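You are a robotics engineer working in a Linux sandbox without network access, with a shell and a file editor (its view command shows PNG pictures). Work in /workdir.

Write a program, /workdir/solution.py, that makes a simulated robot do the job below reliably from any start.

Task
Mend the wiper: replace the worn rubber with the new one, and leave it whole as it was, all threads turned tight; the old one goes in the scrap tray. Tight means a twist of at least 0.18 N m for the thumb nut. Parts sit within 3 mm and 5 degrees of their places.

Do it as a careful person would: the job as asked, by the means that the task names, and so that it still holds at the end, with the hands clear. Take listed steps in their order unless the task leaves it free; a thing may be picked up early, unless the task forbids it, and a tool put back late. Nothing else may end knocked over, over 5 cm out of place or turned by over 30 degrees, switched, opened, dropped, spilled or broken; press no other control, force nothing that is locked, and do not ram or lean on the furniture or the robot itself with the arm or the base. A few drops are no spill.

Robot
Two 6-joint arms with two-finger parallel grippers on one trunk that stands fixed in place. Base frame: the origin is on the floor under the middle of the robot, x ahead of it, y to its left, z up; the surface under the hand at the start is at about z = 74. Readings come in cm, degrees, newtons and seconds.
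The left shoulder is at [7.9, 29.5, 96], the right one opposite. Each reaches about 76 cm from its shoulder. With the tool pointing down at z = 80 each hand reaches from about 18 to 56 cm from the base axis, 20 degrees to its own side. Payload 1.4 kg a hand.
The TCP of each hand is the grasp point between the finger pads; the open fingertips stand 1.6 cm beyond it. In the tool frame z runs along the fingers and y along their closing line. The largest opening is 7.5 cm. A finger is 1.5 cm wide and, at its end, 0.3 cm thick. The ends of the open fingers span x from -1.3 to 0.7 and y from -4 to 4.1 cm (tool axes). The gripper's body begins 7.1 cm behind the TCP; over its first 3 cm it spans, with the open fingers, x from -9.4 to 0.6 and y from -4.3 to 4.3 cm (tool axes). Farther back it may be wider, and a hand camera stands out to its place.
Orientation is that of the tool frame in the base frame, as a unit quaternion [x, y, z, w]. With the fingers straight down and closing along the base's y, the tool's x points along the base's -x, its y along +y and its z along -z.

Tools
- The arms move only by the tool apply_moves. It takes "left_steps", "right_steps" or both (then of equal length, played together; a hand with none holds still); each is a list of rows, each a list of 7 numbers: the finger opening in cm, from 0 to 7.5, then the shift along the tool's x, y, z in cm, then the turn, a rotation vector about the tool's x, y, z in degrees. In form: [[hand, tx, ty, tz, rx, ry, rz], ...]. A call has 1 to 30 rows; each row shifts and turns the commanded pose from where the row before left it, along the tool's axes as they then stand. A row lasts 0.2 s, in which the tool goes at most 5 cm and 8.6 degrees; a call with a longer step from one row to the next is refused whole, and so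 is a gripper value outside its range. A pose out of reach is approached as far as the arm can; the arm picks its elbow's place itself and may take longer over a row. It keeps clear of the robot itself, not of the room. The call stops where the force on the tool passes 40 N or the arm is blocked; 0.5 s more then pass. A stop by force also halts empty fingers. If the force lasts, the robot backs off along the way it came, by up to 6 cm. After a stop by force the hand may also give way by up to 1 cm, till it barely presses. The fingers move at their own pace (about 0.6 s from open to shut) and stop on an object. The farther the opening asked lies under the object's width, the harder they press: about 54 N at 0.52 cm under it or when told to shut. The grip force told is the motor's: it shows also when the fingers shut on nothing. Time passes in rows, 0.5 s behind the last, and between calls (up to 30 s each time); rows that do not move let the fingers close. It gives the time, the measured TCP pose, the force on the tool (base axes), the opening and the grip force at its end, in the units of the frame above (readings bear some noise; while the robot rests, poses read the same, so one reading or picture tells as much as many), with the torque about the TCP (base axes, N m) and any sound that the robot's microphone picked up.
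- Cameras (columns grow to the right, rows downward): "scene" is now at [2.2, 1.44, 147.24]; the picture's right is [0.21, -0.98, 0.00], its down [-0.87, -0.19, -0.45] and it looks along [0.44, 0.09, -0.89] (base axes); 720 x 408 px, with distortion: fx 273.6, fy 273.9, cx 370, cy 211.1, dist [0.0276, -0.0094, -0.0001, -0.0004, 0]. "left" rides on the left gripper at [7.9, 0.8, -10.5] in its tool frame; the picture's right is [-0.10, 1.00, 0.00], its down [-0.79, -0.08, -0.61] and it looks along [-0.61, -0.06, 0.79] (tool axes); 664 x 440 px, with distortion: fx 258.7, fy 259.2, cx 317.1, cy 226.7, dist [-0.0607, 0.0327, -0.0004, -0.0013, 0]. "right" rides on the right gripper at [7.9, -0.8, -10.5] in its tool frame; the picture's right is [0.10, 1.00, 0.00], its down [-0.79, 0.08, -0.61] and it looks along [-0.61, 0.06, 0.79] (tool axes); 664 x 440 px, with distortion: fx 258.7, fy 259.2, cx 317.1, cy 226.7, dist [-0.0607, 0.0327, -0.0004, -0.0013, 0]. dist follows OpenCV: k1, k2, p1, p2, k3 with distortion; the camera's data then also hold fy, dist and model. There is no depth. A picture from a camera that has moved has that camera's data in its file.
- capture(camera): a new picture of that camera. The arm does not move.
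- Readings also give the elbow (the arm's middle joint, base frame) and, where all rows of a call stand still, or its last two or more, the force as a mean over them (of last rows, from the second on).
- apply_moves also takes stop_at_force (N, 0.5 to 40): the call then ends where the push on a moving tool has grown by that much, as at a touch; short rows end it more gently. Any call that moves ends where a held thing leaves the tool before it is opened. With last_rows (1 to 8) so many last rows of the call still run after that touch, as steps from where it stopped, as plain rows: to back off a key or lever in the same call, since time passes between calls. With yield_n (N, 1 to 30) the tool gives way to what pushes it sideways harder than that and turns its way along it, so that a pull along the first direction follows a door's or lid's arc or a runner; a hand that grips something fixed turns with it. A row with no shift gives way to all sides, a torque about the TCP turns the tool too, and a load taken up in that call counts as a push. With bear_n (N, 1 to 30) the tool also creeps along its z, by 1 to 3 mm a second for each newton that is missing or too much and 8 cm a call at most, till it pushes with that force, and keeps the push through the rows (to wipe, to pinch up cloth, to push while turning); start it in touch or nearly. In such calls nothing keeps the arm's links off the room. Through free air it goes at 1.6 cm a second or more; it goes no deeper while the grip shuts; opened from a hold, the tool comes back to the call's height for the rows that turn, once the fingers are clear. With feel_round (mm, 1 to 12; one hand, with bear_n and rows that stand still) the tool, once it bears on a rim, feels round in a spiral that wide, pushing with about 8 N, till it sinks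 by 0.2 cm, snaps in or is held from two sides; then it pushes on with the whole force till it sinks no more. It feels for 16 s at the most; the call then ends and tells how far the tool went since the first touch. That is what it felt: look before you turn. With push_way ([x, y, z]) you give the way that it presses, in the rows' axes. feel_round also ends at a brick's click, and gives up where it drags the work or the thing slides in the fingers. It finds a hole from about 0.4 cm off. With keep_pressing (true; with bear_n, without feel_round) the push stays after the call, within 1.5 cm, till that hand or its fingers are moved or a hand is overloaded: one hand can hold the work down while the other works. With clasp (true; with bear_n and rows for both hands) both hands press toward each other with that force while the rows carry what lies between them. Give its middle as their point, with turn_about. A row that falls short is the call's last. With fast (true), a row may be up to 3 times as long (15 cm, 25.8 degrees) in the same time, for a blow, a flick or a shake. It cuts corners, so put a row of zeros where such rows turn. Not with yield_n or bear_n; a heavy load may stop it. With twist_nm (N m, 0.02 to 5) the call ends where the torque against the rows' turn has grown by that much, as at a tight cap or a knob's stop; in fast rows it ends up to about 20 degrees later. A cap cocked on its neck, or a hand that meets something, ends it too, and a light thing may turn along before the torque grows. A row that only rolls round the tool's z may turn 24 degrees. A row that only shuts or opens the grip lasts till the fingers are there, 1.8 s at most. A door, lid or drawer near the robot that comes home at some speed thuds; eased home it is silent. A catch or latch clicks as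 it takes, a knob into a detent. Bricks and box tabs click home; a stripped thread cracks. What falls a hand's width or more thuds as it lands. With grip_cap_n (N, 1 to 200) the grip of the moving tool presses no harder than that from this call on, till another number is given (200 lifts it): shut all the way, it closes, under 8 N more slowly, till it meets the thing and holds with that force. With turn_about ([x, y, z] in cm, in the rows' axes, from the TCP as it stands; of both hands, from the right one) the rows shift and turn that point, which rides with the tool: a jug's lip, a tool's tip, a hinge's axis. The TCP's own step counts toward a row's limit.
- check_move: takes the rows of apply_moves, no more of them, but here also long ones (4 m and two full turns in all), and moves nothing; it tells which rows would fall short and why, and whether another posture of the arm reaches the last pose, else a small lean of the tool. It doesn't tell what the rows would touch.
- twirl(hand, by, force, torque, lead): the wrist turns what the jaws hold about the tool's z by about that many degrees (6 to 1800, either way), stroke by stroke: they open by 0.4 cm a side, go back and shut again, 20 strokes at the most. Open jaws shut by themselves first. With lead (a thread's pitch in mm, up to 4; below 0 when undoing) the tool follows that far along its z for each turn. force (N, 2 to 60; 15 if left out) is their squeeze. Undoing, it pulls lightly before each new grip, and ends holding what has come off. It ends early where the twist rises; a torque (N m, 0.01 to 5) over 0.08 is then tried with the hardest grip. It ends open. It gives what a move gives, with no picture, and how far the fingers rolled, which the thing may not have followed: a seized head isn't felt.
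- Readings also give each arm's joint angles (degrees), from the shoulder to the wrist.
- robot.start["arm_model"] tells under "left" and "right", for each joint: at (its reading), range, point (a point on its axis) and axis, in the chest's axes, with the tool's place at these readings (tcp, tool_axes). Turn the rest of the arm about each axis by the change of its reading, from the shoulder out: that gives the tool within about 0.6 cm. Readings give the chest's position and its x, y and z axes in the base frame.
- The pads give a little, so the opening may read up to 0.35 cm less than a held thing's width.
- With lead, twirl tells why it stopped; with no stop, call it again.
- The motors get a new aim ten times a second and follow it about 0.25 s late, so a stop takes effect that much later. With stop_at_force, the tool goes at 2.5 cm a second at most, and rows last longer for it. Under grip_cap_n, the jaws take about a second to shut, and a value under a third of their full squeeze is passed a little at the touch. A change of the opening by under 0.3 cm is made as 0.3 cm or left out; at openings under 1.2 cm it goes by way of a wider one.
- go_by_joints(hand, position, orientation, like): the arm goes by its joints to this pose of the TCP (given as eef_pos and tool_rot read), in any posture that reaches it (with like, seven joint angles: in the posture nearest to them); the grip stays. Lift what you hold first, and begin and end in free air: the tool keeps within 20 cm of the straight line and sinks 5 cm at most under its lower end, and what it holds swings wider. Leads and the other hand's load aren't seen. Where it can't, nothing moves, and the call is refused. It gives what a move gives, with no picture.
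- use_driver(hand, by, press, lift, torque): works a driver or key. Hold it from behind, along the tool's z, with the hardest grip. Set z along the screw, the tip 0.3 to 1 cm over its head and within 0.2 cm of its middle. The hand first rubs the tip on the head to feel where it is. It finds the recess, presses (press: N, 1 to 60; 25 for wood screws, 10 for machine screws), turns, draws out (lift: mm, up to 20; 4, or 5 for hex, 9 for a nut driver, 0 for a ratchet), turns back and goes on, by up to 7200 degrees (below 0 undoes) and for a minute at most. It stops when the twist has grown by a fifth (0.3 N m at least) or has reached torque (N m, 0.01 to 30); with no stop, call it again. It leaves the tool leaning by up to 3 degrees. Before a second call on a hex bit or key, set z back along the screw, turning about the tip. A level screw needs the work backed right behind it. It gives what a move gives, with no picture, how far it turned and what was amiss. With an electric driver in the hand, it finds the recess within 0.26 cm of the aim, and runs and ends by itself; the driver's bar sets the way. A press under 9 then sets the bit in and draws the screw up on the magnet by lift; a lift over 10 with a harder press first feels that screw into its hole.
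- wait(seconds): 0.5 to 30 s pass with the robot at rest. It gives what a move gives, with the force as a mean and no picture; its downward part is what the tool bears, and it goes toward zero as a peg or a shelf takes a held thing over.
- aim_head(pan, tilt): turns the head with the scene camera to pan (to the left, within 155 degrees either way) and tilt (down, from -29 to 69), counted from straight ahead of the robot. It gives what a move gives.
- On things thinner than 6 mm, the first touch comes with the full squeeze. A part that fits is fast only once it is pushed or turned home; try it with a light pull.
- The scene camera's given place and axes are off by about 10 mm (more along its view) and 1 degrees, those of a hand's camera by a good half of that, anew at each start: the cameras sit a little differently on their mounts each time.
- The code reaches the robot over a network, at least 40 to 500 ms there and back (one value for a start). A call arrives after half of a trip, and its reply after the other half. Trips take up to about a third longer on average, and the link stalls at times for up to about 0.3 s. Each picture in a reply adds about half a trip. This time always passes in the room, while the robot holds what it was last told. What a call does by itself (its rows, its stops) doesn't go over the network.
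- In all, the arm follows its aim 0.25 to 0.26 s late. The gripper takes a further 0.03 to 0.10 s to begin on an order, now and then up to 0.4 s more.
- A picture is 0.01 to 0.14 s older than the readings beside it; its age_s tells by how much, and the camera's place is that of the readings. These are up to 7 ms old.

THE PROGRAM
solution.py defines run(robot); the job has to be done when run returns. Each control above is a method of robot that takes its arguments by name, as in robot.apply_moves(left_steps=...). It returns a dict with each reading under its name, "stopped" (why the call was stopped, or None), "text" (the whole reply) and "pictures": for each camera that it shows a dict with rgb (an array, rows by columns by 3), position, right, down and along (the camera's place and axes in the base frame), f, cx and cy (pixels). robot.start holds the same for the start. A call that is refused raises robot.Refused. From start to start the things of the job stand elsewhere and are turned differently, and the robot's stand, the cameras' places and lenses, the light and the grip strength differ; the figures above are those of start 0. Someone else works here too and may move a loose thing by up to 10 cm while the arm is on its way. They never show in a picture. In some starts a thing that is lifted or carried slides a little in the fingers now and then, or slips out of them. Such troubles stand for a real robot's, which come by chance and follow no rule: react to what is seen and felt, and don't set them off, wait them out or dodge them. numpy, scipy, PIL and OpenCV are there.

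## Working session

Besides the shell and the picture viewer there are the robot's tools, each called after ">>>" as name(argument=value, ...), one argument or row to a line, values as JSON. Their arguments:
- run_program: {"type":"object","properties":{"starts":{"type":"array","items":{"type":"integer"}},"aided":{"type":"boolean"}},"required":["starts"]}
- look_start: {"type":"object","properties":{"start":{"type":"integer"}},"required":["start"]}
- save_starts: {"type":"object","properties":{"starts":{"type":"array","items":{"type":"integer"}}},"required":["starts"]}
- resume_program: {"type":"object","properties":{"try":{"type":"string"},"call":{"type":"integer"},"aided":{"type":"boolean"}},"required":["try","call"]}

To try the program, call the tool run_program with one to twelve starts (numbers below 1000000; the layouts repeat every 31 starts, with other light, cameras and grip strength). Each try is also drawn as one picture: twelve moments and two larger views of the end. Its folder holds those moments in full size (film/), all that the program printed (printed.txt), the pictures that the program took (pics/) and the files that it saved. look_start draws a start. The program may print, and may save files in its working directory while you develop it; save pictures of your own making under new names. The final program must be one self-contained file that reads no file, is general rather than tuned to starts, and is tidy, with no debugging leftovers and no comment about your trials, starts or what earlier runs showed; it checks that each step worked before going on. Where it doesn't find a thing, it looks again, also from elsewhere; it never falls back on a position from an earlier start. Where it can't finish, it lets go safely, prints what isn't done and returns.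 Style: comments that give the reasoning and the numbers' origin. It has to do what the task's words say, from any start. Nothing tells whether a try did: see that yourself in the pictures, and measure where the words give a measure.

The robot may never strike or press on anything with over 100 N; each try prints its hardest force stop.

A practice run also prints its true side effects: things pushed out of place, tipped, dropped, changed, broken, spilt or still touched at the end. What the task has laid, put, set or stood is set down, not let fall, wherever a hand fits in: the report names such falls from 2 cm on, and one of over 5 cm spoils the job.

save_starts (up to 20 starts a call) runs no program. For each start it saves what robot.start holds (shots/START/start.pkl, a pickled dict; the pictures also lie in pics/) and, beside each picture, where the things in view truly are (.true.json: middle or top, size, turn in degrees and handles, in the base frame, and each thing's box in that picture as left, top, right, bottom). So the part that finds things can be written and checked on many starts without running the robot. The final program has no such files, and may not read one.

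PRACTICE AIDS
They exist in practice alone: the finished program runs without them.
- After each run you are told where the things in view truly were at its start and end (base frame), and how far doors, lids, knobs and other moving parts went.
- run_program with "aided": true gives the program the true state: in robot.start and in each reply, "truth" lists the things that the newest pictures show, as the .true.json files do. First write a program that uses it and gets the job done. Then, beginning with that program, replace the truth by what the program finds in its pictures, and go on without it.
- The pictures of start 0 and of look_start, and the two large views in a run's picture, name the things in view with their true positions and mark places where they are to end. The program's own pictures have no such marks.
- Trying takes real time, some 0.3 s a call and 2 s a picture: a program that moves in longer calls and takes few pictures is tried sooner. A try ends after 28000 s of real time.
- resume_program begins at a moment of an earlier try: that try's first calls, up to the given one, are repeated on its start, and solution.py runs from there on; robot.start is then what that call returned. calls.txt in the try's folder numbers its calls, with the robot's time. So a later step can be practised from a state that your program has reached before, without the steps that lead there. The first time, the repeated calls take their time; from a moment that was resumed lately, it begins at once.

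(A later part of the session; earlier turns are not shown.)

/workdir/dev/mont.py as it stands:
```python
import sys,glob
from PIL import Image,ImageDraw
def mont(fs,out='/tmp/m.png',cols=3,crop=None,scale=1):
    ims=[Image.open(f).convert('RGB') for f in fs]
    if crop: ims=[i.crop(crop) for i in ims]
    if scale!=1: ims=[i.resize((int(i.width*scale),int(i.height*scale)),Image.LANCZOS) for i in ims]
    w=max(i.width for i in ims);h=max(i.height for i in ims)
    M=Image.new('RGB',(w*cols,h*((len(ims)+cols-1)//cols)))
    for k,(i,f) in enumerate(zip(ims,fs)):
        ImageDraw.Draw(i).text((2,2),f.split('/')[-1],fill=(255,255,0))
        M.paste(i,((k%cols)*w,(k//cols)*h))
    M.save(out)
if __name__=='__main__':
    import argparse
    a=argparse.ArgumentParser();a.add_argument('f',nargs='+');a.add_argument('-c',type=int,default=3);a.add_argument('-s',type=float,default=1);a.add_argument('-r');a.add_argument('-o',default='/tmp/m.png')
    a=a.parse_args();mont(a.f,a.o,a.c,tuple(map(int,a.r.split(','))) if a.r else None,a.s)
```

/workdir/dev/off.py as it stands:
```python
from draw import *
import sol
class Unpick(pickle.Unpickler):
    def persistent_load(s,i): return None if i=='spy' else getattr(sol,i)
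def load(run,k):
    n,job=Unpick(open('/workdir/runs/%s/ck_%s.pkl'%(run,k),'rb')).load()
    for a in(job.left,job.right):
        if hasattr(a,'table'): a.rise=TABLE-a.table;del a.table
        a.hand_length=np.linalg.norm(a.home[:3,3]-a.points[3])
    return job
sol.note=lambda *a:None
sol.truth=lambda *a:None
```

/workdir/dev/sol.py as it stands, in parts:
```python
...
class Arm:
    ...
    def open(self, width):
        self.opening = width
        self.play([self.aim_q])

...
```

```bash
cd /workdir && cat src/p1_camera.py; cat dev/build.py; ls dev
```

```text
# ---------------------------------------------------------------------------------------------
# Pictures, and fitting the edges of a known shape to them
# ---------------------------------------------------------------------------------------------

class View:
    """A picture with its camera's lens and pose."""

    def __init__(self, picture, camera=None):
        self.image = picture["rgb"].astype(np.float32)
        axes = np.array([picture["right"], picture["down"], picture["along"]]).T
        told = frame(Rotation.from_matrix(axes).as_matrix(), picture["position"])
        self.camera = told if camera is None else camera
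        self.focal = np.array([picture["f"], picture.get("fy", picture["f"])])
        self.centre = np.array([picture["cx"], picture["cy"]])
        self.distortion = np.array(picture.get("dist", np.zeros(5)), float)
        self.usable = np.zeros(self.image.shape[:2], bool)
        self.usable[4:-4, 4:-4] = True

    def pixels(self, pose, points):
        """Pixels of points given in the frame `pose`; those far out of sight land outside."""
        return self.through_lens(apply(inverse(self.camera) @ pose, points))

    def through_lens(self, points):
        x, y = np.moveaxis(points[..., :2] / np.maximum(points[..., 2:], 0.01), -1, 0)
        k1, k2, p1, p2, k3 = self.distortion
        r = np.minimum(x * x + y * y, 3.0)      # the lens's polynomial ends with the picture
        return np.stack([x * k + 2 * p1 * x * y + p2 * (r + 2 * x * x),
                         y * k + p1 * (r + 2 * y * y) + 2 * p2 * x * y], -1) * self.focal + self.centre

    def shows(self, uv):
        height, width = self.usable.shape
        return self.usable[np.clip(uv[..., 1], 0, height - 1).astype(int),
                           np.clip(uv[..., 0], 0, width - 1).astype(int)]

    def hide(self, pose, box):
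        """Leave out the pixels that a box at this pose covers."""
        points = list(itertools.product(np.linspace(*box[:, 0], 12), *box.T[1:]))
        outline = cv2.convexHull(self.pixels(pose, points).round().astype(np.int32))
        mask = cv2.fillConvexPoly(np.zeros(self.usable.shape, np.uint8), outline, 1)
        self.usable &= cv2.dilate(mask, np.ones((9, 9), np.uint8)) == 0

    def sample(self, uv, image=None):
        uv = np.clip(uv, -10, 5000).astype(np.float32)
        return cv2.remap(self.image if image is None else image, uv[..., 0], uv[..., 1],
                         cv2.INTER_CUBIC, borderMode=cv2.BORDER_REPLICATE)

    def crossings(self, uv, normal, reach, colour):
        """Along each normal, where the image falls most steeply in the given colour.

        A colour of zeros takes any change. Returns the offsets in pixels, and which were found.
        """
        s = np.arange(-reach - 1, reach + 1.01, 0.5)
        across, along = s[None, :, None] * normal[:, None], normal[:, None, ::-1] * [-1, 1]
        profile = sum(self.sample(uv[:, None] + across + k * along) for k in (-1, 0, 1)) / 3
        change, s = (profile[:, :-3] - profile[:, 3:]) / 1.5, (s[:-3] + s[3:]) / 2
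        colour = np.broadcast_to(colour, (len(uv), 3))
        slope = np.where(colour.any(1)[:, None], np.einsum("ijk,ik->ij", change, colour),
                         np.linalg.norm(change, axis=2) / np.sqrt(3))
        inner = slope[:, 1:-1]
        peak = (inner >= slope[:, :-2]) & (inner > slope[:, 2:]) & (inner > 0)
        merit = np.sqrt(np.where(peak, inner, 0)) * np.exp(-0.5 * (s[1:-1] / reach) ** 2)
        k, i = merit.argmax(1) + 1, np.arange(len(uv))
        before, at, after = slope[i, k - 1], slope[i, k], slope[i, k + 1]
        offset = s[k] + 0.25 * (before - after) / np.minimum(before - 2 * at + after, -1e-6)
        return offset, peak.any(1) & (at > 3)       # 3 levels a pixel stand clear of the grain


# An edge is a row of 13 numbers: a point, the edge's direction, the direction that leads off the
# thing, the colour in which the thing stands out from what lies beside it, and the number of the
# loose part that it belongs to (0 for none).
PLAY = (0.08, 0.08, 0.6)     # how far a loose part lies off in x, y and yaw: its holes' clearance


def segment(a, b, outward, colour, spacing=1.0):
    a, b = np.array(a, float), np.array(b, float)
    n = max(2, int(np.linalg.norm(b - a) / spacing))
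    points = a + ((np.arange(n) + 0.5) / n)[:, None] * (b - a)
    return np.c_[points, np.tile(np.r_[b - a, outward, colour, 0], (n, 1))]


def circle(centre, radius, colour, n):
    angle = np.arange(n) * 2 * np.pi / n
    c, s, zero = np.cos(angle), np.sin(angle), np.zeros(n)
    return np.c_[centre + radius * np.c_[c, s, zero], -s, c, zero, c, s, zero,
                 np.tile(colour, (n, 1)), zero]


def loose(edges, part):
    return np.c_[edges[:, :12], np.full(len(edges), part)]


def with_play(edges, play):
    """The edges with the two loose parts shifted and turned by these six numbers."""
    x, y, yaw = np.r_[0, 0, 0, play].reshape(3, 3)[edges[:, 12].astype(int)].T
    edges = edges.copy()
    edges[:, :2] += np.c_[x, y] + np.radians(yaw)[:, None] * edges[:, 1::-1] * [-1, 1]
    return edges


def top_edges(box, colour):
    (x0, y0, _), (x1, y1, z) = box
    return np.vstack([segment((x0, y0, z), (x1, y0, z), (0, -1, 0), colour),
                      segment((x0, y1, z), (x1, y1, z), (0, 1, 0), colour),
                      segment((x0, y0, z), (x0, y1, z), (-1, 0, 0), colour, 0.3),
                      segment((x1, y0, z), (x1, y1, z), (1, 0, 0), colour, 0.3)])


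def silhouette(box, eye, colour):
    """The edges of a box that part a face turned to the eye from one turned away."""
    edges = []
    for i, sj, sk in itertools.product(range(3), (0, 1), (0, 1)):
        j, k = (i + 1) % 3, (i + 2) % 3
        a, outward = box[0].copy(), np.zeros(3)
        a[j], a[k], outward[j], outward[k] = box[sj, j], box[sk, k], 2 * sj - 1, 2 * sk - 1
        b = a.copy()
        b[i] = box[1, i]
        facing = (eye - a) * outward > 0
        if facing[j] != facing[k]:
            edges.append(segment(a, b, outward, colour, 1.0 if i == 0 else 0.3))
    return np.vstack(edges)


def unhidden(edges, eye, boxes):
    """The edges that none of the boxes hides from the eye."""
    for box in boxes:
        ray = eye - edges[:, :3]
        t = (box[:, None] - edges[:, :3]) / np.where(np.abs(ray) < 1e-9, 1e-9, ray)
        enter, leave = t.min(0).max(1), t.max(0).min(1)
        edges = edges[~((leave > enter + 1e-4) & (leave > 0.01) & (enter < 1))]
    return edges


def projected(view, pose, edges):
    """Pixels of the edge points, and there the unit normals that lead off the thing."""
    uv = view.pixels(pose, edges[:, :3])
    along = view.pixels(pose, edges[:, :3] + 1e-3 * edges[:, 3:6]) - uv
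    off = view.pixels(pose, edges[:, :3] + 1e-2 * edges[:, 6:9]) - uv
    normal = along[:, ::-1] * [1, -1] / (np.linalg.norm(along, axis=1)[:, None] + 1e-12)
    return uv, normal * np.where((normal * off).sum(1) < 0, -1, 1)[:, None]


class Fit:
    """The pose at which a shape's edges fall on the edges in a view.

    `shape(eye)` gives the edges to be seen from an eye in the shape's frame, `spread` how far
    the pose may lie from the guess (shift and turn, in its own axes). `share` is the part of the
    edge points that found their edge.
    """

    def __init__(self, view, shape, guess, spread, reaches=(8, 6, 4, 3, 2, 2, 1.5), begin=(0, 0, 0)):
        def pixels(x):
            return view.pixels(guess @ from_vector(x[:6]), with_play(edges, x[6:])[:, :3])

        x, prior = np.r_[begin, np.zeros(9)], np.diag(1 / np.r_[spread, PLAY, PLAY] ** 2)
        self.pose, self.share, self.merit = guess, 0.0, 0.0
        self.count, self.play = 0, np.zeros(6)   #DEV
        for reach in reaches:
            pose = guess @ from_vector(x[:6])
            edges = shape((inverse(pose) @ view.camera)[:3, 3])
            edges = edges[view.shows(pixels(x))]
            if len(edges) < 8:
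                return
            uv, normal = projected(view, pose, with_play(edges, x[6:]))
            J = np.array([((pixels(x + d) - uv) * normal).sum(1) / 1e-3 for d in 1e-3 * np.eye(12)]).T
            offset, found = view.crossings(uv, normal, reach, edges[:, 9:12])
            step, scale = np.zeros(12), max(0.4, reach / 4)
            for _ in range(4):      # neighbouring points err together, so each counts as 1.4 px off
                weight = found / (1 + ((offset - J @ step) / scale) ** 2) / max(1.4, scale) ** 2
                certainty = J.T @ (J * weight[:, None]) + prior
                step = np.linalg.solve(certainty, J.T @ (weight * offset) - prior @ x)
            x += step
        good = found & (np.abs(offset - J @ step) < 0.8)
        self.pose, self.covariance = guess @ from_vector(x[:6]), np.linalg.inv(certainty)[:6, :6]
        self.share, self.merit = good.mean(), good.mean() * good.sum()
        self.count, self.play = good.sum(), x[6:]   #DEV


def best_fit(view, shape, guess, spread):
    """Long edges draw a fit in sideways but not lengthwise, so begin it anew at steps that way."""
    fits = [Fit(view, shape, guess, spread)]
    if 0.25 < fits[0].share < 0.88:
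        change = inverse(guess) @ fits[0].pose
        aligned = guess @ lying(change[:3, 3] * [1, 1, 0], yaw_of(change))
        fits += [Fit(view, shape, aligned @ shift(x), spread) for x in np.arange(-3, 3.1, 0.5)]
    return max(fits, key=lambda fit: fit.merit)


def scan(view, shape, guess, span, swing):
    """Of level poses round the guess, the one at which the shape's edges meet most contrast."""
    edges = shape((inverse(guess) @ view.camera)[:3, 3])
    light = cv2.GaussianBlur(np.log(view.image.mean(2) + 10), (0, 0), 1.0)
    steps, best = np.arange(-span, span + 0.01, 0.05 + span / 50), (-1, guess)
    shifts = np.array(list(itertools.product(steps, steps, [0])))
    for yaw in np.arange(-swing, swing + 0.01, 0.5 + swing / 20):
        pose = guess @ turn(z=yaw)
        normal, uv = projected(view, pose, edges)[1], view.pixels(pose, edges[:, :3] + shifts[:, None])
        contrast = np.abs(view.sample(uv + normal, light) - view.sample(uv - normal, light))
        score = (np.sqrt(np.minimum(contrast, 0.15)) * view.shows(uv)).sum(1)
        if score.max() > best[0]:
            best = (score.max(), pose @ shift(*shifts[score.argmax()]))
    return best[1]


# A finger's outline as the hand's camera sees it, measured in its pictures: tool axes, with y
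# counted from the finger's pad.
FINGER = np.array([[-3.985, 0.172, -2.331], [-1.758, 0.02, 0.128], [-0.465, 0.013, 1.537],
                   [0.544, 0.022, 1.565], [0.637, 0.265, 1.556], [0.623, 0.763, -1.161],
                   [0.62, 2.295, -4.808]])


def hand_outline(view, mount, width):
    """The pixels that the gripper itself covers, with a margin."""
    mask, to_camera = np.zeros(view.usable.shape, np.uint8), inverse(mount)
    finger = np.vstack([[-8, 0, -4], FINGER, [0.6, 3, -6.5]]) + [0, width / 2, 0]
    finger = np.vstack([finger, [0.6, 0, -6.5], [-8, 0, -6.5]])
    for side in (1, -1):
        uv = view.through_lens(apply(to_camera, finger * [1, side, 1]))
        cv2.fillPoly(mask, [uv.round().astype(np.int32)], 1)
    mask[int(view.through_lens(apply(to_camera, [0.6, 0, -5.8]))[1]):] = 1
    return cv2.dilate(mask, np.ones((7, 7), np.uint8)) > 0


def fit_mount(picture, mount, width):
    """The camera's true pose on the hand, from where it sees the fingers; and the fit's share."""
    view, edges = View(picture, mount), []
    for side in (1, -1):
        outline = (FINGER + [0, width / 2, 0]) * [1, side, 1]
        for a, b, n in zip(outline[:-1], outline[1:], (10, 6, 4, 2, 8, 10)):
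            points = a + np.linspace(0.15, 0.85, n)[:, None] * (b - a)
            outward = side * np.cross(b - a, a - mount[:3, 3])
            edges.append(np.c_[points, np.tile(np.r_[b - a, outward, DARKER, 0], (n, 1))])
    edges = np.vstack(edges)
    edges[:, :3] = apply(inverse(mount), edges[:, :3])
    edges[:, 3:6], edges[:, 6:9] = edges[:, 3:6] @ mount[:3, :3], edges[:, 6:9] @ mount[:3, :3]

    # The camera may sit 5 mm off, which is many pixels: first try shifts all round.
    light = cv2.GaussianBlur(np.log(view.image.max(2) + 10), (0, 0), 1.5)
    side_way = np.arange(-2, 2.01, 0.12)
    shifts = np.array(list(itertools.product(side_way, side_way, np.arange(-2.4, 2.41, 0.3))))
    normal, uv = projected(view, mount, edges)[1], view.through_lens(edges[:, :3] + shifts[:, None])
    step = view.sample(uv + 2.5 * normal, light) - view.sample(uv - 2.5 * normal, light)
    begin = shifts[np.clip(step, -0.3, 0.5).mean(1).argmax()]
    fit = Fit(view, lambda eye: edges, mount, (1, 1, 2, 1.4, 1.4, 1.4), (5, 3, 3, 2, 2, 1.5), begin)
    return mount @ inverse(fit.pose) @ mount, fit.share
import glob,sys
src=''.join(open(f).read() for f in sorted(glob.glob('/workdir/src/p*.py')))
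open('/workdir/dev/sol.py','w').write(src)
if len(sys.argv)>1:
    if sys.argv[1]=='final': open('/workdir/solution.py','w').write(src)
    else: open('/workdir/solution.py','w').write(src+"\n\nimport sys; sys.path.insert(0,'/workdir/dev')\n"+open('/workdir/dev/harness.py').read()+"\n\ndef run(robot):\n    devrun(robot,"+sys.argv[1]+")\n")
__pycache__
a1.py
a2.py
a3.py
arm1.py
arm2.py
arm3.py
base.py
bench.py
build.py
bundle.py
calib.py
calib2.py
draw.py
ed.py
exp1.py
finger.pkl
finger2.pkl
fingerfit.py
fingerfit2.py
harness.py
jumps.py
kin.py
layouts.py
lint.py
mont.py
mountfit.py
off.py
p4_old.py
pics.py
plot.py
show.py
show2.py
show3.py
sol.py
t_mount.py
t_mount2.py
t_mount3.py
t_nut.py
t_occ.py
t_plan.py
vis0.py
vis1.py
```

```bash
cd /workdir && cat dev/harness.py dev/pics.py dev/ed.py; grep -nE "TROUBLE|DROPPED|GAVE|lifted|==|   >" runs/055_start6/notes.txt | cut -c1-230 | head -60
```

```text
import pickle,copy,traceback,os
np.set_printoptions(suppress=True,precision=2,linewidth=200)
NOTES=open('notes.txt','w');NOTES.close()
def say(*a,**k):
    with open('notes.txt','a') as f: print(*a,**k,file=f)
class Spy:
    def __init__(s,r,n=0): s.r=r;s.start=r.start;s.n=n;s.Refused=r.Refused;s.last=r.start;s.truth=None;s.t=0
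    def __getattr__(s,k):
        if k.startswith('__'): raise AttributeError(k)
        f=getattr(s.r,k)
        def g(**a):
            try: r=f(**a)
            except s.Refused as e: say('   > refused',k,str(e)[:200]);s.n+=0;raise
            s.n+=1;s.last=r;s.t=r.get('time_s',s.t)
            if r.get('truth'): s.truth=r['truth']['things'] if isinstance(r['truth'],dict) else r['truth']
            t=[l for l in r['text'].split('\n') if not l.startswith(('left_','right_','chest','head','time','left joints','right joints','stops so far'))]
            if k not in('capture','check_move') and any(t): say('   >',s.n,k,' / '.join(t)[:200])
            return r
        return g
SPY=None;LOG=[]
def note(*a): say('%d|%.0f'%(SPY.n,SPY.t),*a)
def where(e): return ' < '.join('%s:%d'%(f.name,f.lineno) for f in traceback.extract_tb(e.__traceback__)[:0:-1])
def truth(*names):
    say('   T',*['%s %s y%.0f t%s'%(x['name'][:5],x['centre'],x['yaw'],x['tilt']) for x in SPY.truth or [] if x['name'].startswith(names) and 'centre' in x],sep='; ')
_look=Arm.look
def look(arm):
    v=_look(arm);LOG.append(dict(n=SPY.n,stage=SPY.stage,arm=arm.name,q=arm.q.copy(),offsets=arm.offsets.copy(),mount=arm.mount.copy(),width=arm.width,pic=SPY.last['pictures'][arm.name],camera=v.camera,truth=SPY.last.get('truth')));return v
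Arm.look=look
_sight=Bench.sight
def sight(job,arm,thing,spread=FAIR,view=None):
    view=view or arm.look();d=dict(thing=thing.name,pose=thing.pose.copy(),spread=spread,fallen=thing.fallen,hidden=arm.load and (arm.pose@arm.held,arm.load.box))
    if thing is job.wiper: d.update(rubber=thing.rubber and thing.rubber.colour,bar=thing.bar,nuts=dict(thing.nuts))
    f=_sight(job,arm,thing,spread,view);d['fit']=f and (f.pose,f.share);LOG[-1].setdefault('sights',[]).append(d);return f
Bench.sight=sight
class Pick(pickle.Pickler):
    def persistent_id(s,o):
        if isinstance(o,Spy): return 'spy'
        if isinstance(o,type) and o.__module__==Arm.__module__: return o.__name__
class Unpick(pickle.Unpickler):
    def persistent_load(s,i): return SPY if i=='spy' else globals()[i]
def devrun(robot,first=None,last=None,ckpt=None,after=None,before=None):
    global SPY
    SPY=Spy(robot);SPY.stage=''
    if ckpt: SPY.n,job=Unpick(open('/workdir/runs/%s/ck_%s.pkl'%(ckpt,first),'rb')).load()
    else: job=Job(SPY)
    for a in(job.left,job.right):
        if hasattr(a,'table'): a.rise=TABLE-a.table;del a.table
        a.hand_length=np.linalg.norm(a.home[:3,3]-a.points[3])
        if not hasattr(a,'load'): a.load=None
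    job.mishaps=0
    job.arms=job.left,job.right
    on=first is None
    if before: exec(before,dict(globals(),job=job,robot=SPY))
    try:
        for i,(text,f) in enumerate(job.steps()):
            on=on or i==first
            if not on: continue
            if last is not None and i>last: break
            SPY.stage=i;Pick(open('ck_%d.pkl'%i,'wb')).dump((SPY.n,job));note('==',i,text);t=job.do(f)
            if t: print('GAVE UP',i,t);note('GAVE UP');job.do(job.withdraw);break
        else: i+=1
        Pick(open('ck_%s.pkl'%('end' if t else i),'wb')).dump((SPY.n,job));note('== end',i);SPY.stage='x'
        if last is None: job.do(job.withdraw)
        if after: exec(open('/workdir/dev/'+after).read(),dict(globals(),job=job,robot=SPY))
    except Exception as e:
        print('FAILED',SPY.stage,repr(e));note('FAILED',repr(e),' < '.join('%s:%d'%(f.name,f.lineno) for f in traceback.extract_tb(e.__traceback__)[:0:-1]))
    pickle.dump(LOG,open('log.pkl','wb'))
# pics.py run n1,n2 scale cols [crop]
from off import *
from mont import mont
run=sys.argv[1];L=pickle.load(open('/workdir/runs/%s/log.pkl'%run,'rb'));fs=[]
for n in map(int,sys.argv[2].split(',')):
    l=[l for l in L if l['n']==n][0];im=Image.fromarray(l['pic']['rgb'])
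    if len(sys.argv)>5: im=im.crop(eval(sys.argv[5]))
    s=float(sys.argv[3]);f='/tmp/p%d.png'%n;im.resize((int(im.width*s),int(im.height*s)),Image.BICUBIC).save(f);fs.append(f)
    t=l['truth'];t=t['things'] if isinstance(t,dict) else t
    print(n,*['%s %s y%.0f t%s;'%(x['name'][:5],x['centre'],x['yaw'],x['tilt']) for x in t or [] if x['name'].startswith(('wiper','thumb','clamp','new','worn'))])
mont(fs,cols=int(sys.argv[4]))
def sub(f,a,b,n=1):
    f=f if '/' in f else __import__('glob').glob('/workdir/src/'+f+'*')[0]
    s=open(f).read();assert s.count(a)>=1,('missing',a);assert n is None or s.count(a)==n,('count',s.count(a),a);open(f,'w').write(s.replace(a,b))
def between(f,a,b,new):
    f=f if '/' in f else __import__('glob').glob('/workdir/src/'+f+'*')[0]
    s=open(f).read();i=s.index(a);j=s.index(b,i+1) if b else len(s);open(f,'w').write(s[:i]+new+s[j:])
1:0|0 == 0 find the things
8:8|8 == 1 look at the wiper
15:19|24 == 2 bring the wiper near
26:35|46 == 3 take off the right nut
50:120|203 lifted 0.17391407901198302 0.7486277262744068
53:126|214 TROUBLE Stuck('the right hand has missed its nut') grip_nut:1507 < remove_nut:1526 < take_off_nut:1589 < <lambda>:1359
66:163|270 TROUBLE Stuck('the right hand has missed its nut') grip_nut:1507 < remove_nut:1526 < take_off_nut:1589 < <lambda>:1359
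79:198|324 TROUBLE Stuck('the right hand has missed its nut') grip_nut:1507 < remove_nut:1526 < take_off_nut:1589 < <lambda>:1359
92:233|377 TROUBLE Stuck('the right hand has missed its nut') grip_nut:1507 < remove_nut:1526 < take_off_nut:1589 < <lambda>:1359
105:269|431 TROUBLE Stuck('the right hand has missed its nut') grip_nut:1507 < remove_nut:1526 < take_off_nut:1589 < <lambda>:1359
118:306|487 TROUBLE Stuck('the right hand has missed its nut') grip_nut:1507 < remove_nut:1526 < take_off_nut:1589 < <lambda>:1359
119:306|487 GAVE UP
120:310|494 == end 3
```

```bash
cd /workdir && sed -n 42,58p runs/055_start6/notes.txt | cut -c1-260; cd dev; python3 pics.py 055_start6 112,116,120,124 1.2 2 2>&1 | tail; python3 -c "
import pickle
L=pickle.load(open('/workdir/runs/055_start6/log.pkl','rb'))
print([l['n'] for l in L])"
```

```text
88|131 sight wiper [ 0.03 -0.03  0.06 -0.01  0.02 -0.27] 0.96 74
94|144 sight wiper [-0.09  0.09  0.06 -0.    0.03  0.19] 0.91 70
100|157 sight wiper [-0.04  0.09  0.06  0.    0.02  0.13] 0.90 69
105|170 sight wiper [ 0.05 -0.08  0.06  0.01  0.03 -0.54] 0.95 73
110|182 sight wiper [-0.1   0.06  0.06  0.01  0.01  0.17] 0.94 72
115|194 sight wiper [ 0.11 -0.02  0.06  0.01  0.02 -0.14] 0.90 69
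120|203 load thumb nut [ 0.1   0.07 -0.04 -0.19 -0.21 -0.  ] 0.96 23
120|203 sight wiper [ 0.04 -0.25  0.03 -1.41 -0.7   0.64] 0.98 49
120|203 lifted 0.17391407901198302 0.7486277262744068
   T; wiper [35.0, 0.0, 75.8] y-90 t0; thumb [32.0, 6.0, 77.2] y-90 t0; thumb [31.8, -6.2, 78.6] y-54 t1
124|208 sight wiper [-0.   -0.03  0.05  0.01  0.01 -0.12] 0.55 43
126|214 TROUBLE Stuck('the right hand has missed its nut') grip_nut:1507 < remove_nut:1526 < take_off_nut:1589 < <lambda>:1359
131|221 sight wiper [-0.04  0.29 -0.26 -0.12  0.54  0.41] 0.82 107
134|223 sight wiper [-0.03 -0.49  0.27 -0.3  -0.5  -0.23] 0.80 102
137|228 sight wiper [ 0.08  0.05 -0.05  0.41  0.21  0.35] 0.82 112
140|231 sight wiper [ 0.11  0.06 -0.07  0.61 -0.31 -0.24] 0.69 63
143|236 sight wiper [-0.03  0.19  0.03  0.21 -0.12 -0.02] 0.79 120
Traceback (most recent call last):
  File "/workdir/dev/pics.py", line 6, in <module>
    l=[l for l in L if l['n']==n][0];im=Image.fromarray(l['pic']['rgb'])
      ~~~~~~~~~~~~~~~~~~~~~~~~~~~^^^
IndexError: list index out of range
[10, 13, 16, 19, 21, 23, 25, 35, 37, 40, 43, 46, 49, 52, 55, 58, 61, 64, 66, 72, 77, 82, 88, 94, 100, 105, 110, 115, 120, 124, 131, 134, 137, 140, 143, 146, 149, 152, 155, 158, 160, 168, 171, 174, 177, 180, 183, 186, 189, 192, 195, 197, 203, 206, 209, 212, 215, 218, 221, 224, 227, 230, 232, 238, 241, 244, 247, 250, 253, 256, 259, 262, 265, 267, 274, 277, 280, 283, 286, 289, 292, 295, 298, 301, 303]
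```

```bash
cd /workdir/dev; python3 pics.py 055_start6 115,120,124,131 1.2 2 2>&1 | tail; sed -n 114,128p ../runs/055_start6/calls.txt | cut -c1-200
```

```text
115 wiper [35.0, 0.0, 75.8] y-90 t0; new r [47.4, -31.6, 75.0] y-6 t0; clamp [32.0, 0.0, 76.0] y-90 t0; thumb [32.0, 6.0, 77.2] y-90 t0; thumb [32.0, -6.0, 77.8] y133 t0; worn  [31.0, 0.0, 75.0] y-90 t0;
120 wiper [35.0, 0.0, 75.8] y-90 t0; new r [47.4, -31.6, 75.0] y-6 t0; clamp [32.0, 0.0, 76.0] y-90 t0; thumb [32.0, 6.0, 77.2] y-90 t0; thumb [31.8, -6.2, 78.6] y-54 t1; worn  [31.0, 0.0, 75.0] y-90 t0;
124 wiper [35.0, 0.0, 75.8] y-90 t0; new r [47.4, -31.6, 75.0] y-6 t0; clamp [32.0, 0.0, 76.0] y-90 t0; thumb [32.0, 6.0, 77.2] y-90 t0; thumb [34.2, -4.5, 76.2] y-73 t137; worn  [31.0, 0.0, 75.0] y-90 t0;
131 wiper [35.0, 0.0, 75.8] y-90 t0; new r [47.4, -31.6, 75.0] y-6 t0; clamp [32.0, 0.0, 76.0] y-90 t0; thumb [32.0, 6.0, 77.2] y-90 t0; thumb [34.2, -4.5, 76.2] y-73 t137; worn  [31.0, 0.0, 75.0] y-90 t0;
114 193.6 s apply_moves
115 193.7 s capture
116 194.9 s apply_moves
117 196.7 s apply_moves
118 200.9 s apply_moves
119 202.7 s apply_moves
120 202.8 s capture
121 204.2 s apply_moves
122 205.1 s apply_moves
123 208.5 s apply_moves
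124 208.6 s capture
125 211.6 s apply_moves
126 214.2 s apply_moves
127 214.9 s apply_moves
128 215.9 s apply_moves
```

View /tmp/m.png

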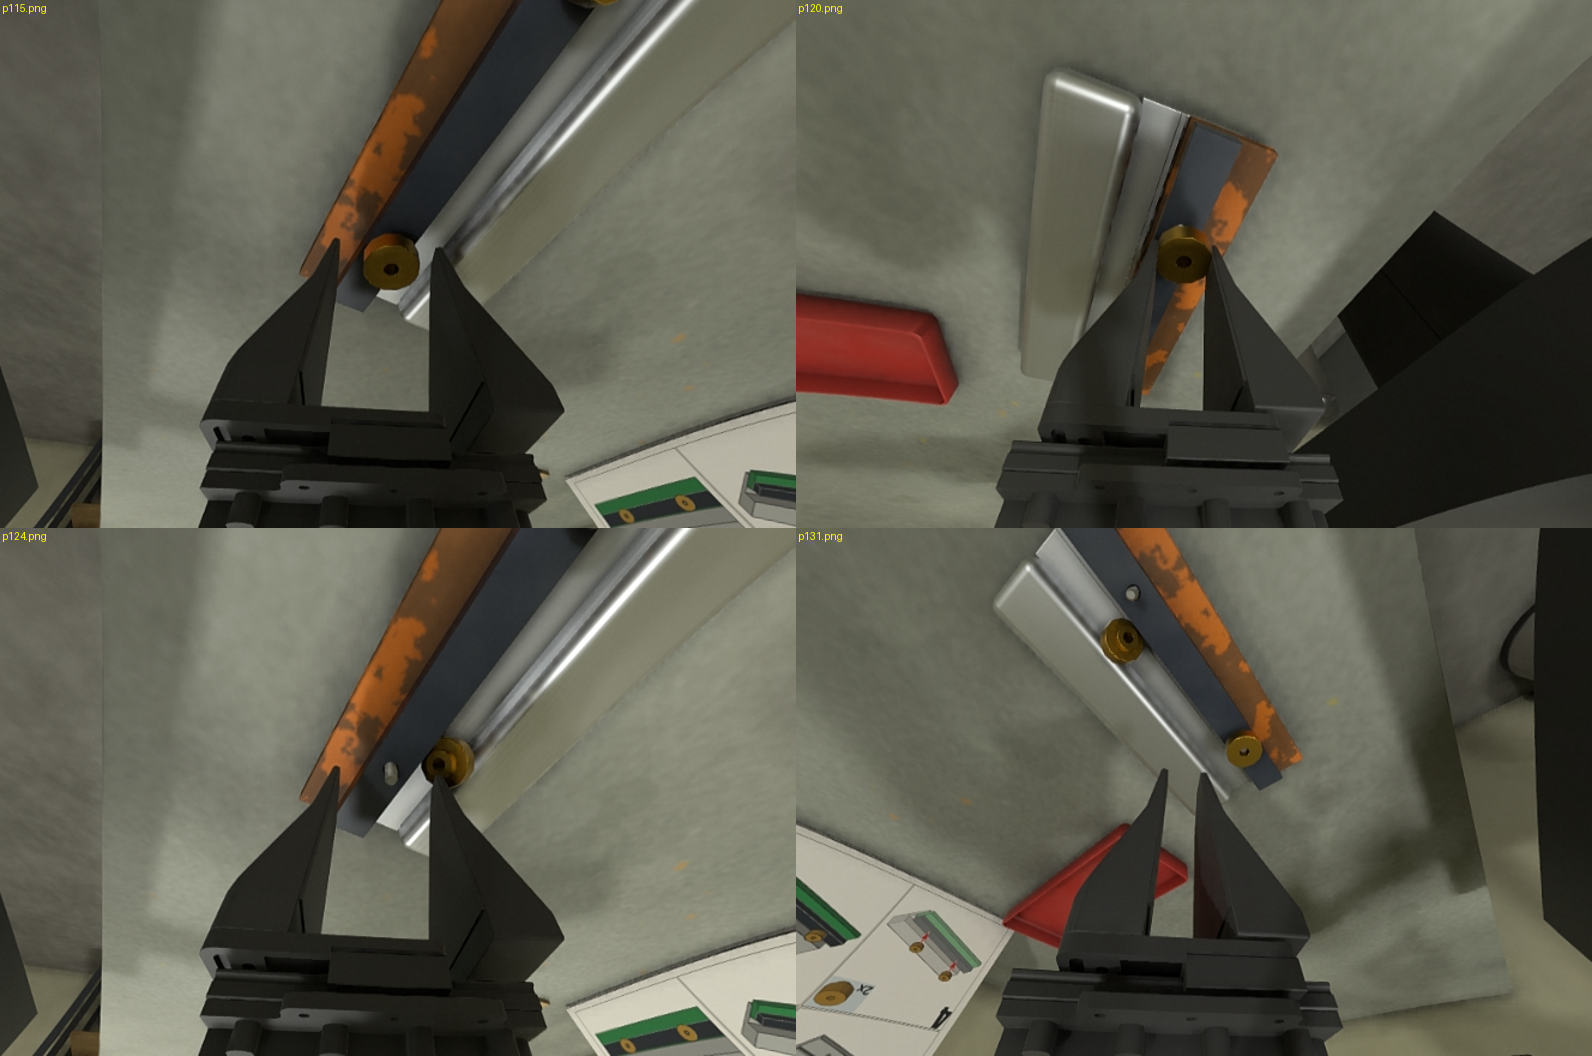

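```bash
cd /workdir; grep -h -A1 "lifted" runs/05[345]_*/notes.txt | grep -v '^--' | paste - - | awk '{printf "%.2f %.2f %.2f | ", $3,$4,$4-$3; for(i=5;i<=NF;i++) printf "%s ",$i; print ""}' | cut -c1-150 | sort -k3 -n | head -40; echo; grep -nE "TROUBLE|DROPPED|GAVE|lifted|==|   >|peck|twists|left " runs/055_start13/notes.txt | cut -c1-200 | head -70
```

```text
0.57 0.11 -0.46 | T; wiper [34.7, -0.7, 75.8] y-90 t0; thumb [31.8, 5.3, 77.9] y-139 t0; thumb [28.2, -17.0, 74.7] y9 t0 
0.30 0.19 -0.11 | T; wiper [35.4, 0.0, 75.9] y-90 t0; thumb [32.4, 6.0, 77.9] y-108 t0; thumb [29.9, -16.9, 74.7] y-15 t0 
0.24 0.18 -0.06 | T; wiper [34.7, -0.8, 75.9] y-90 t1; thumb [31.6, 5.1, 78.0] y-110 t1; thumb [28.2, -17.0, 74.7] y9 t0 
0.18 0.15 -0.03 | T; wiper [34.9, -0.5, 75.9] y-91 t0; thumb [31.9, 5.5, 77.3] y-91 t0; thumb [31.8, -6.5, 77.9] y-144 t0 
0.24 0.22 -0.02 | T; wiper [35.0, -0.6, 75.9] y-90 t0; thumb [32.0, 5.4, 77.3] y-90 t0; thumb [32.0, -6.6, 78.0] y-144 t0 
0.09 0.11 0.02 | T; wiper [36.1, -0.2, 75.8] y-91 t0; thumb [33.2, 5.9, 77.3] y-91 t0; thumb [33.0, -6.1, 77.8] y-142 t0 
0.14 0.16 0.02 | T; wiper [35.9, -0.3, 75.8] y-91 t0; thumb [33.0, 5.7, 77.3] y-91 t0; thumb [32.8, -6.3, 77.9] y-142 t0 
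0.08 0.16 0.08 | T; wiper [34.9, -0.7, 75.9] y-90 t0; thumb [31.9, 5.3, 77.3] y-90 t0; thumb [31.9, -6.7, 77.9] y-116 t0 
0.09 0.17 0.08 | T; wiper [34.9, -0.8, 75.9] y-90 t0; thumb [31.9, 5.2, 77.3] y-90 t0; thumb [31.9, -6.8, 78.0] y-89 t0 
0.10 0.19 0.09 | T; wiper [35.6, 0.0, 75.9] y-90 t0; thumb [32.6, 6.0, 78.0] y-140 t0; thumb [29.9, -16.9, 74.7] y-15 t0 
0.02 0.11 0.10 | T; wiper [35.8, -0.4, 75.8] y-91 t0; thumb [32.9, 5.7, 77.2] y-91 t0; thumb [32.8, -6.3, 77.9] y-112 t0 
0.31 0.83 0.53 | T; wiper [36.8, -1.2, 75.8] y-88 t0; thumb [33.6, 4.6, 77.2] y-88 t0; thumb [34.0, -7.5, 78.6] y-56 t1 
0.26 0.80 0.54 | T; wiper [36.7, -0.9, 75.8] y-92 t0; thumb [33.9, 5.2, 77.2] y-92 t0; thumb [33.4, -6.8, 78.6] y-56 t1 
0.17 0.75 0.57 | T; wiper [35.0, 0.0, 75.8] y-90 t0; thumb [32.0, 6.0, 77.2] y-90 t0; thumb [31.8, -6.2, 78.6] y-54 t1 
0.23 0.86 0.63 | T; wiper [36.6, -0.5, 75.8] y-88 t0; thumb [33.4, 5.3, 77.2] y-88 t0; thumb [33.8, -6.8, 78.7] y-51 t1 
0.27 0.91 0.64 | T; wiper [33.9, -1.3, 75.8] y-90 t0; thumb [30.9, 4.7, 77.2] y-90 t0; thumb [30.8, -7.3, 78.7] y-57 t0 
0.18 0.85 0.67 | T; wiper [35.6, -0.1, 75.8] y-92 t0; thumb [32.8, 6.1, 77.2] y-92 t0; thumb [32.2, -6.1, 78.7] y-50 t1 
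0.25 0.92 0.67 | T; wiper [34.6, -1.2, 75.8] y-91 t0; thumb [31.7, 4.9, 77.2] y-90 t0; thumb [31.6, -7.2, 78.8] y-56 t1 
0.23 0.91 0.68 | T; wiper [33.1, 0.6, 75.8] y-93 t0; thumb [30.3, 6.8, 77.2] y-92 t0; thumb [29.8, -5.2, 78.7] y-52 t1 
0.21 0.90 0.69 | T; wiper [34.5, 0.2, 75.8] y-90 t0; thumb [31.5, 6.2, 77.2] y-90 t0; thumb [31.4, -5.8, 78.7] y-48 t1 
0.23 0.93 0.70 | T; wiper [34.2, 0.1, 75.8] y-88 t0; thumb [31.1, 6.1, 77.2] y-88 t0; thumb [31.4, -6.0, 78.7] y-57 t1 
0.16 0.88 0.72 | T; wiper [35.4, 0.0, 75.8] y-90 t0; thumb [32.4, 6.1, 78.7] y-79 t0; thumb [29.9, -16.9, 74.7] y-15 t0 
0.13 0.89 0.76 | T; wiper [33.9, 0.0, 75.8] y-94 t0; thumb [31.3, 6.2, 77.2] y-94 t0; thumb [30.5, -5.8, 78.7] y-53 t1 
0.10 0.93 0.84 | T; wiper [34.6, -0.8, 75.8] y-90 t0; thumb [31.4, 5.3, 78.7] y-80 t0; thumb [28.2, -17.0, 74.7] y9 t0 
-0.00 0.88 0.88 | T; wiper [34.2, -0.2, 75.8] y-68 t0; thumb [29.2, 4.2, 77.2] y-68 t0; thumb [33.5, -7.0, 78.7] y-29 t0 
-0.03 0.85 0.88 | T; wiper [33.8, -1.1, 75.8] y-90 t0; thumb [30.8, 5.0, 78.7] y-55 t0; thumb [28.6, -17.3, 74.7] y-126 t0 
-0.06 0.85 0.91 | T; wiper [35.7, -0.1, 75.8] y-90 t0; thumb [32.6, 6.0, 78.7] y-48 t0; thumb [29.7, -17.3, 74.7] y51 t0 
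-0.05 0.88 0.94 | T; wiper [34.5, -0.8, 75.8] y-90 t0; thumb [31.5, 5.2, 78.7] y-54 t0; thumb [27.5, -17.3, 74.7] y-127 t0 
-0.10 0.84 0.94 | T; wiper [36.1, -0.5, 75.8] y-88 t0; thumb [32.8, 5.4, 78.7] y-39 t0; thumb [30.1, -17.5, 74.7] y52 t0 
-0.13 0.80 0.94 | T; wiper [35.6, 0.3, 75.8] y-92 t0; thumb [32.7, 6.4, 78.6] y-50 t0; thumb [28.6, -16.9, 74.7] y-126 t0 
0.01 0.96 0.96 | T; wiper [35.2, -0.4, 75.8] y-93 t0; thumb [32.5, 5.7, 77.2] y-93 t0; thumb [31.9, -6.3, 78.8] y-55 t1 
-0.07 0.90 0.97 | T; wiper [34.5, -0.7, 75.8] y-63 t0; thumb [29.1, 3.2, 77.2] y-62 t0; thumb [34.4, -7.6, 78.3] y-25 t6 
-0.09 0.89 0.98 | T; wiper [34.2, 0.3, 75.8] y-88 t0; thumb [31.0, 6.2, 78.7] y-56 t0; thumb [29.6, -16.0, 74.7] y-127 t0 
-0.10 0.89 0.99 | T; wiper [34.4, 0.3, 75.8] y-90 t0; thumb [31.4, 6.3, 78.7] y-56 t0; thumb [27.1, -16.8, 74.7] y-125 t0 
-0.10 0.91 1.00 | T; wiper [35.8, -0.4, 75.8] y-91 t0; thumb [32.9, 5.7, 77.2] y-91 t0; thumb [32.5, -6.5, 78.7] y-84 t0 
-0.13 0.89 1.02 | T; wiper [36.7, -0.3, 75.8] y-88 t0; thumb [33.4, 5.6, 78.7] y-48 t0; thumb [28.9, -16.9, 74.7] y-127 t0 
-0.09 0.94 1.03 | T; wiper [33.8, 0.3, 75.8] y-94 t0; thumb [31.1, 6.6, 78.8] y-53 t0; thumb [27.2, -17.2, 74.7] y-127 t0 
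-0.13 0.90 1.03 | T; wiper [35.2, -0.4, 75.8] y-93 t0; thumb [32.4, 5.9, 78.7] y-50 t1; thumb [28.2, -17.1, 74.7] y-127 t0 
-0.09 1.03 1.13 | T; wiper [34.8, -0.9, 75.8] y-90 t0; thumb [31.8, 5.1, 77.2] y-90 t0; thumb [31.5, -7.0, 78.9] y-61 t1 
-0.09 1.06 1.14 | T; wiper [33.1, 0.6, 75.8] y-92 t0; thumb [30.3, 6.8, 78.9] y-51 t0; thumb [27.9, -17.0, 74.7] y-126 t0 

1:0|0 == 0 find the things
8:8|9 == 1 look at the wiper
15:19|24 == 2 bring the wiper near
19:21|26 slide left [ -0.8    5.65   2.79   0.   150.     0.  ]
26:36|64 == 3 take off the right nut
50:118|222 lifted 0.3050237067676236 0.8339345946713337
55:127|236 lifted -0.07189304397800353 0.8995678442707202
61:137|249 == 4 take off the left nut
66:143|263 slide left [ -0.     5.65   2.7    0.   180.     0.  ]
68:146|270 TROUBLE Stuck('the wiper is no longer where it was') take:1189 < slide_wiper:1426 < bring_wiper:1455 < find_wiper:1462 < learn_work_place:1467 < take_off_nut:1588 < <lambda>:1359
77:159|294 TROUBLE Stuck('the right hand has missed the wiper') take:1198 < slide_wiper:1426 < bring_wiper:1455 < find_wiper:1462 < learn_work_place:1467 < take_off_nut:1588 < <lambda>:1359
82:168|312 slide left [ -2.     5.65   2.7    0.   180.     0.  ]
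84:171|320 TROUBLE Stuck('the wiper is no longer where it was') take:1189 < slide_wiper:1426 < bring_wiper:1455 < find_wiper:1462 < learn_work_place:1467 < take_off_nut:1588 < <lambda>:1359
92:181|338 TROUBLE Stuck('the wiper is no longer where it was') take:1189 < slide_wiper:1426 < bring_wiper:1455 < find_wiper:1462 < learn_work_place:1467 < take_off_nut:1588 < <lambda>:1359
97:189|356 slide left [ -0.28   5.65   2.78   0.   170.     0.  ]
99:192|363 TROUBLE Stuck('the wiper is no longer where it was') take:1189 < slide_wiper:1426 < bring_wiper:1455 < find_wiper:1462 < learn_work_place:1467 < take_off_nut:1588 < <lambda>:1359
134:297|558 lifted -0.09879571651445565 0.8420684059095294
140:307|570 == 5 take off the clamp bar
150:330|601 == 6 put the worn rubber in the scrap tray
166:365|649 == 7 fit the new rubber
187:413|726 peck [0.7 0. ] 0.12 2 [-0.13  0.02  0.12  0.31 -0.1   0.08]
190:423|743 peck [0. 0.] -0.52 4 [ 0.01 -0.07 -0.52  0.19 -0.91  0.09]
194:428|750 == 8 fit the clamp bar
203:   > 445 apply_moves stopped in row 5 (left hand): the held thing left the tool; the commanded pose is now the measured one
204:445|775 TROUBLE Stuck('the left hand is stopped or has lost the clamp bar') play:807 < ease:836 < follow:862 < glide:865 < travel:1032 < carry:1247 < look_past:1645 < seek_studs:1667 < fit_strip:1
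205:445|775 DROPPED clamp bar 0.0 [32.13 30.25 77.48]
218:475|818 peck [0.7 0. ] 0.11 3 [ 0.08  0.02  0.11  0.24 -0.27  0.15]
221:484|830 peck [0. 0.] -0.07 3 [-0.03  0.02 -0.07 -0.05  0.07  0.24]
222:496|846 peck [-0.05  0.04] -0.09 11 [-0.03 -0.04 -0.09 -0.28  0.03  0.06]
223:506|860 peck [ 0.01 -0.09] -0.08 9 [-0.04  0.02 -0.08 -0.45 -0.05 -0.01]
224:513|870 peck [0.07 0.09] -0.42 6 [-0.07 -0.13 -0.42 -0.48 -0.07  0.05]
228:518|876 == 9 screw on the right nut
239:560|933 peck [0.7 0. ] -0.06 11 [ 0.66 -0.41 -0.06 -2.55  0.82 -6.95]
242:577|954 peck [0. 0.] -0.00 11 [ 0.86 -0.38 -0.   -2.65  0.72 -6.7 ]
243:590|972 peck [-0.05  0.04] -0.04 11 [ 0.79 -0.29 -0.04 -2.61  1.4   0.06]
244:603|989 peck [ 0.01 -0.09] -0.02 11 [ 0.76 -0.32 -0.02 -2.39  1.22 -3.85]
245:616|1007 peck [0.07 0.09] -0.02 11 [ 0.75 -0.33 -0.02 -2.8   1.77 -5.38]
248:634|1029 peck [-0.13 -0.02] -0.52 11 [ 0.97 -0.13 -0.52 -1.25  0.79 -1.75]
250:638|1039 TROUBLE Stuck('the wiper has shifted under the hand') grip_nut:1503 < fit_nut:1717 < <lambda>:1359
254:658|1072 TROUBLE Stuck('the right hand has missed its nut') grip_nut:1507 < fit_nut:1717 < <lambda>:1359
258:679|1104 TROUBLE Stuck('the right hand has missed its nut') grip_nut:1507 < fit_nut:1717 < <lambda>:1359
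262:689|1119 TROUBLE Stuck('the wiper has shifted under the hand') grip_nut:1503 < fit_nut:1717 < <lambda>:1359
266:709|1151 TROUBLE Stuck('the right hand has missed its nut') grip_nut:1507 < fit_nut:1717 < <lambda>:1359
270:730|1183 TROUBLE Stuck('the right hand has missed its nut') grip_nut:1507 < fit_nut:1717 < <lambda>:1359
271:730|1183 GAVE UP
272:734|1191 == end 9
```

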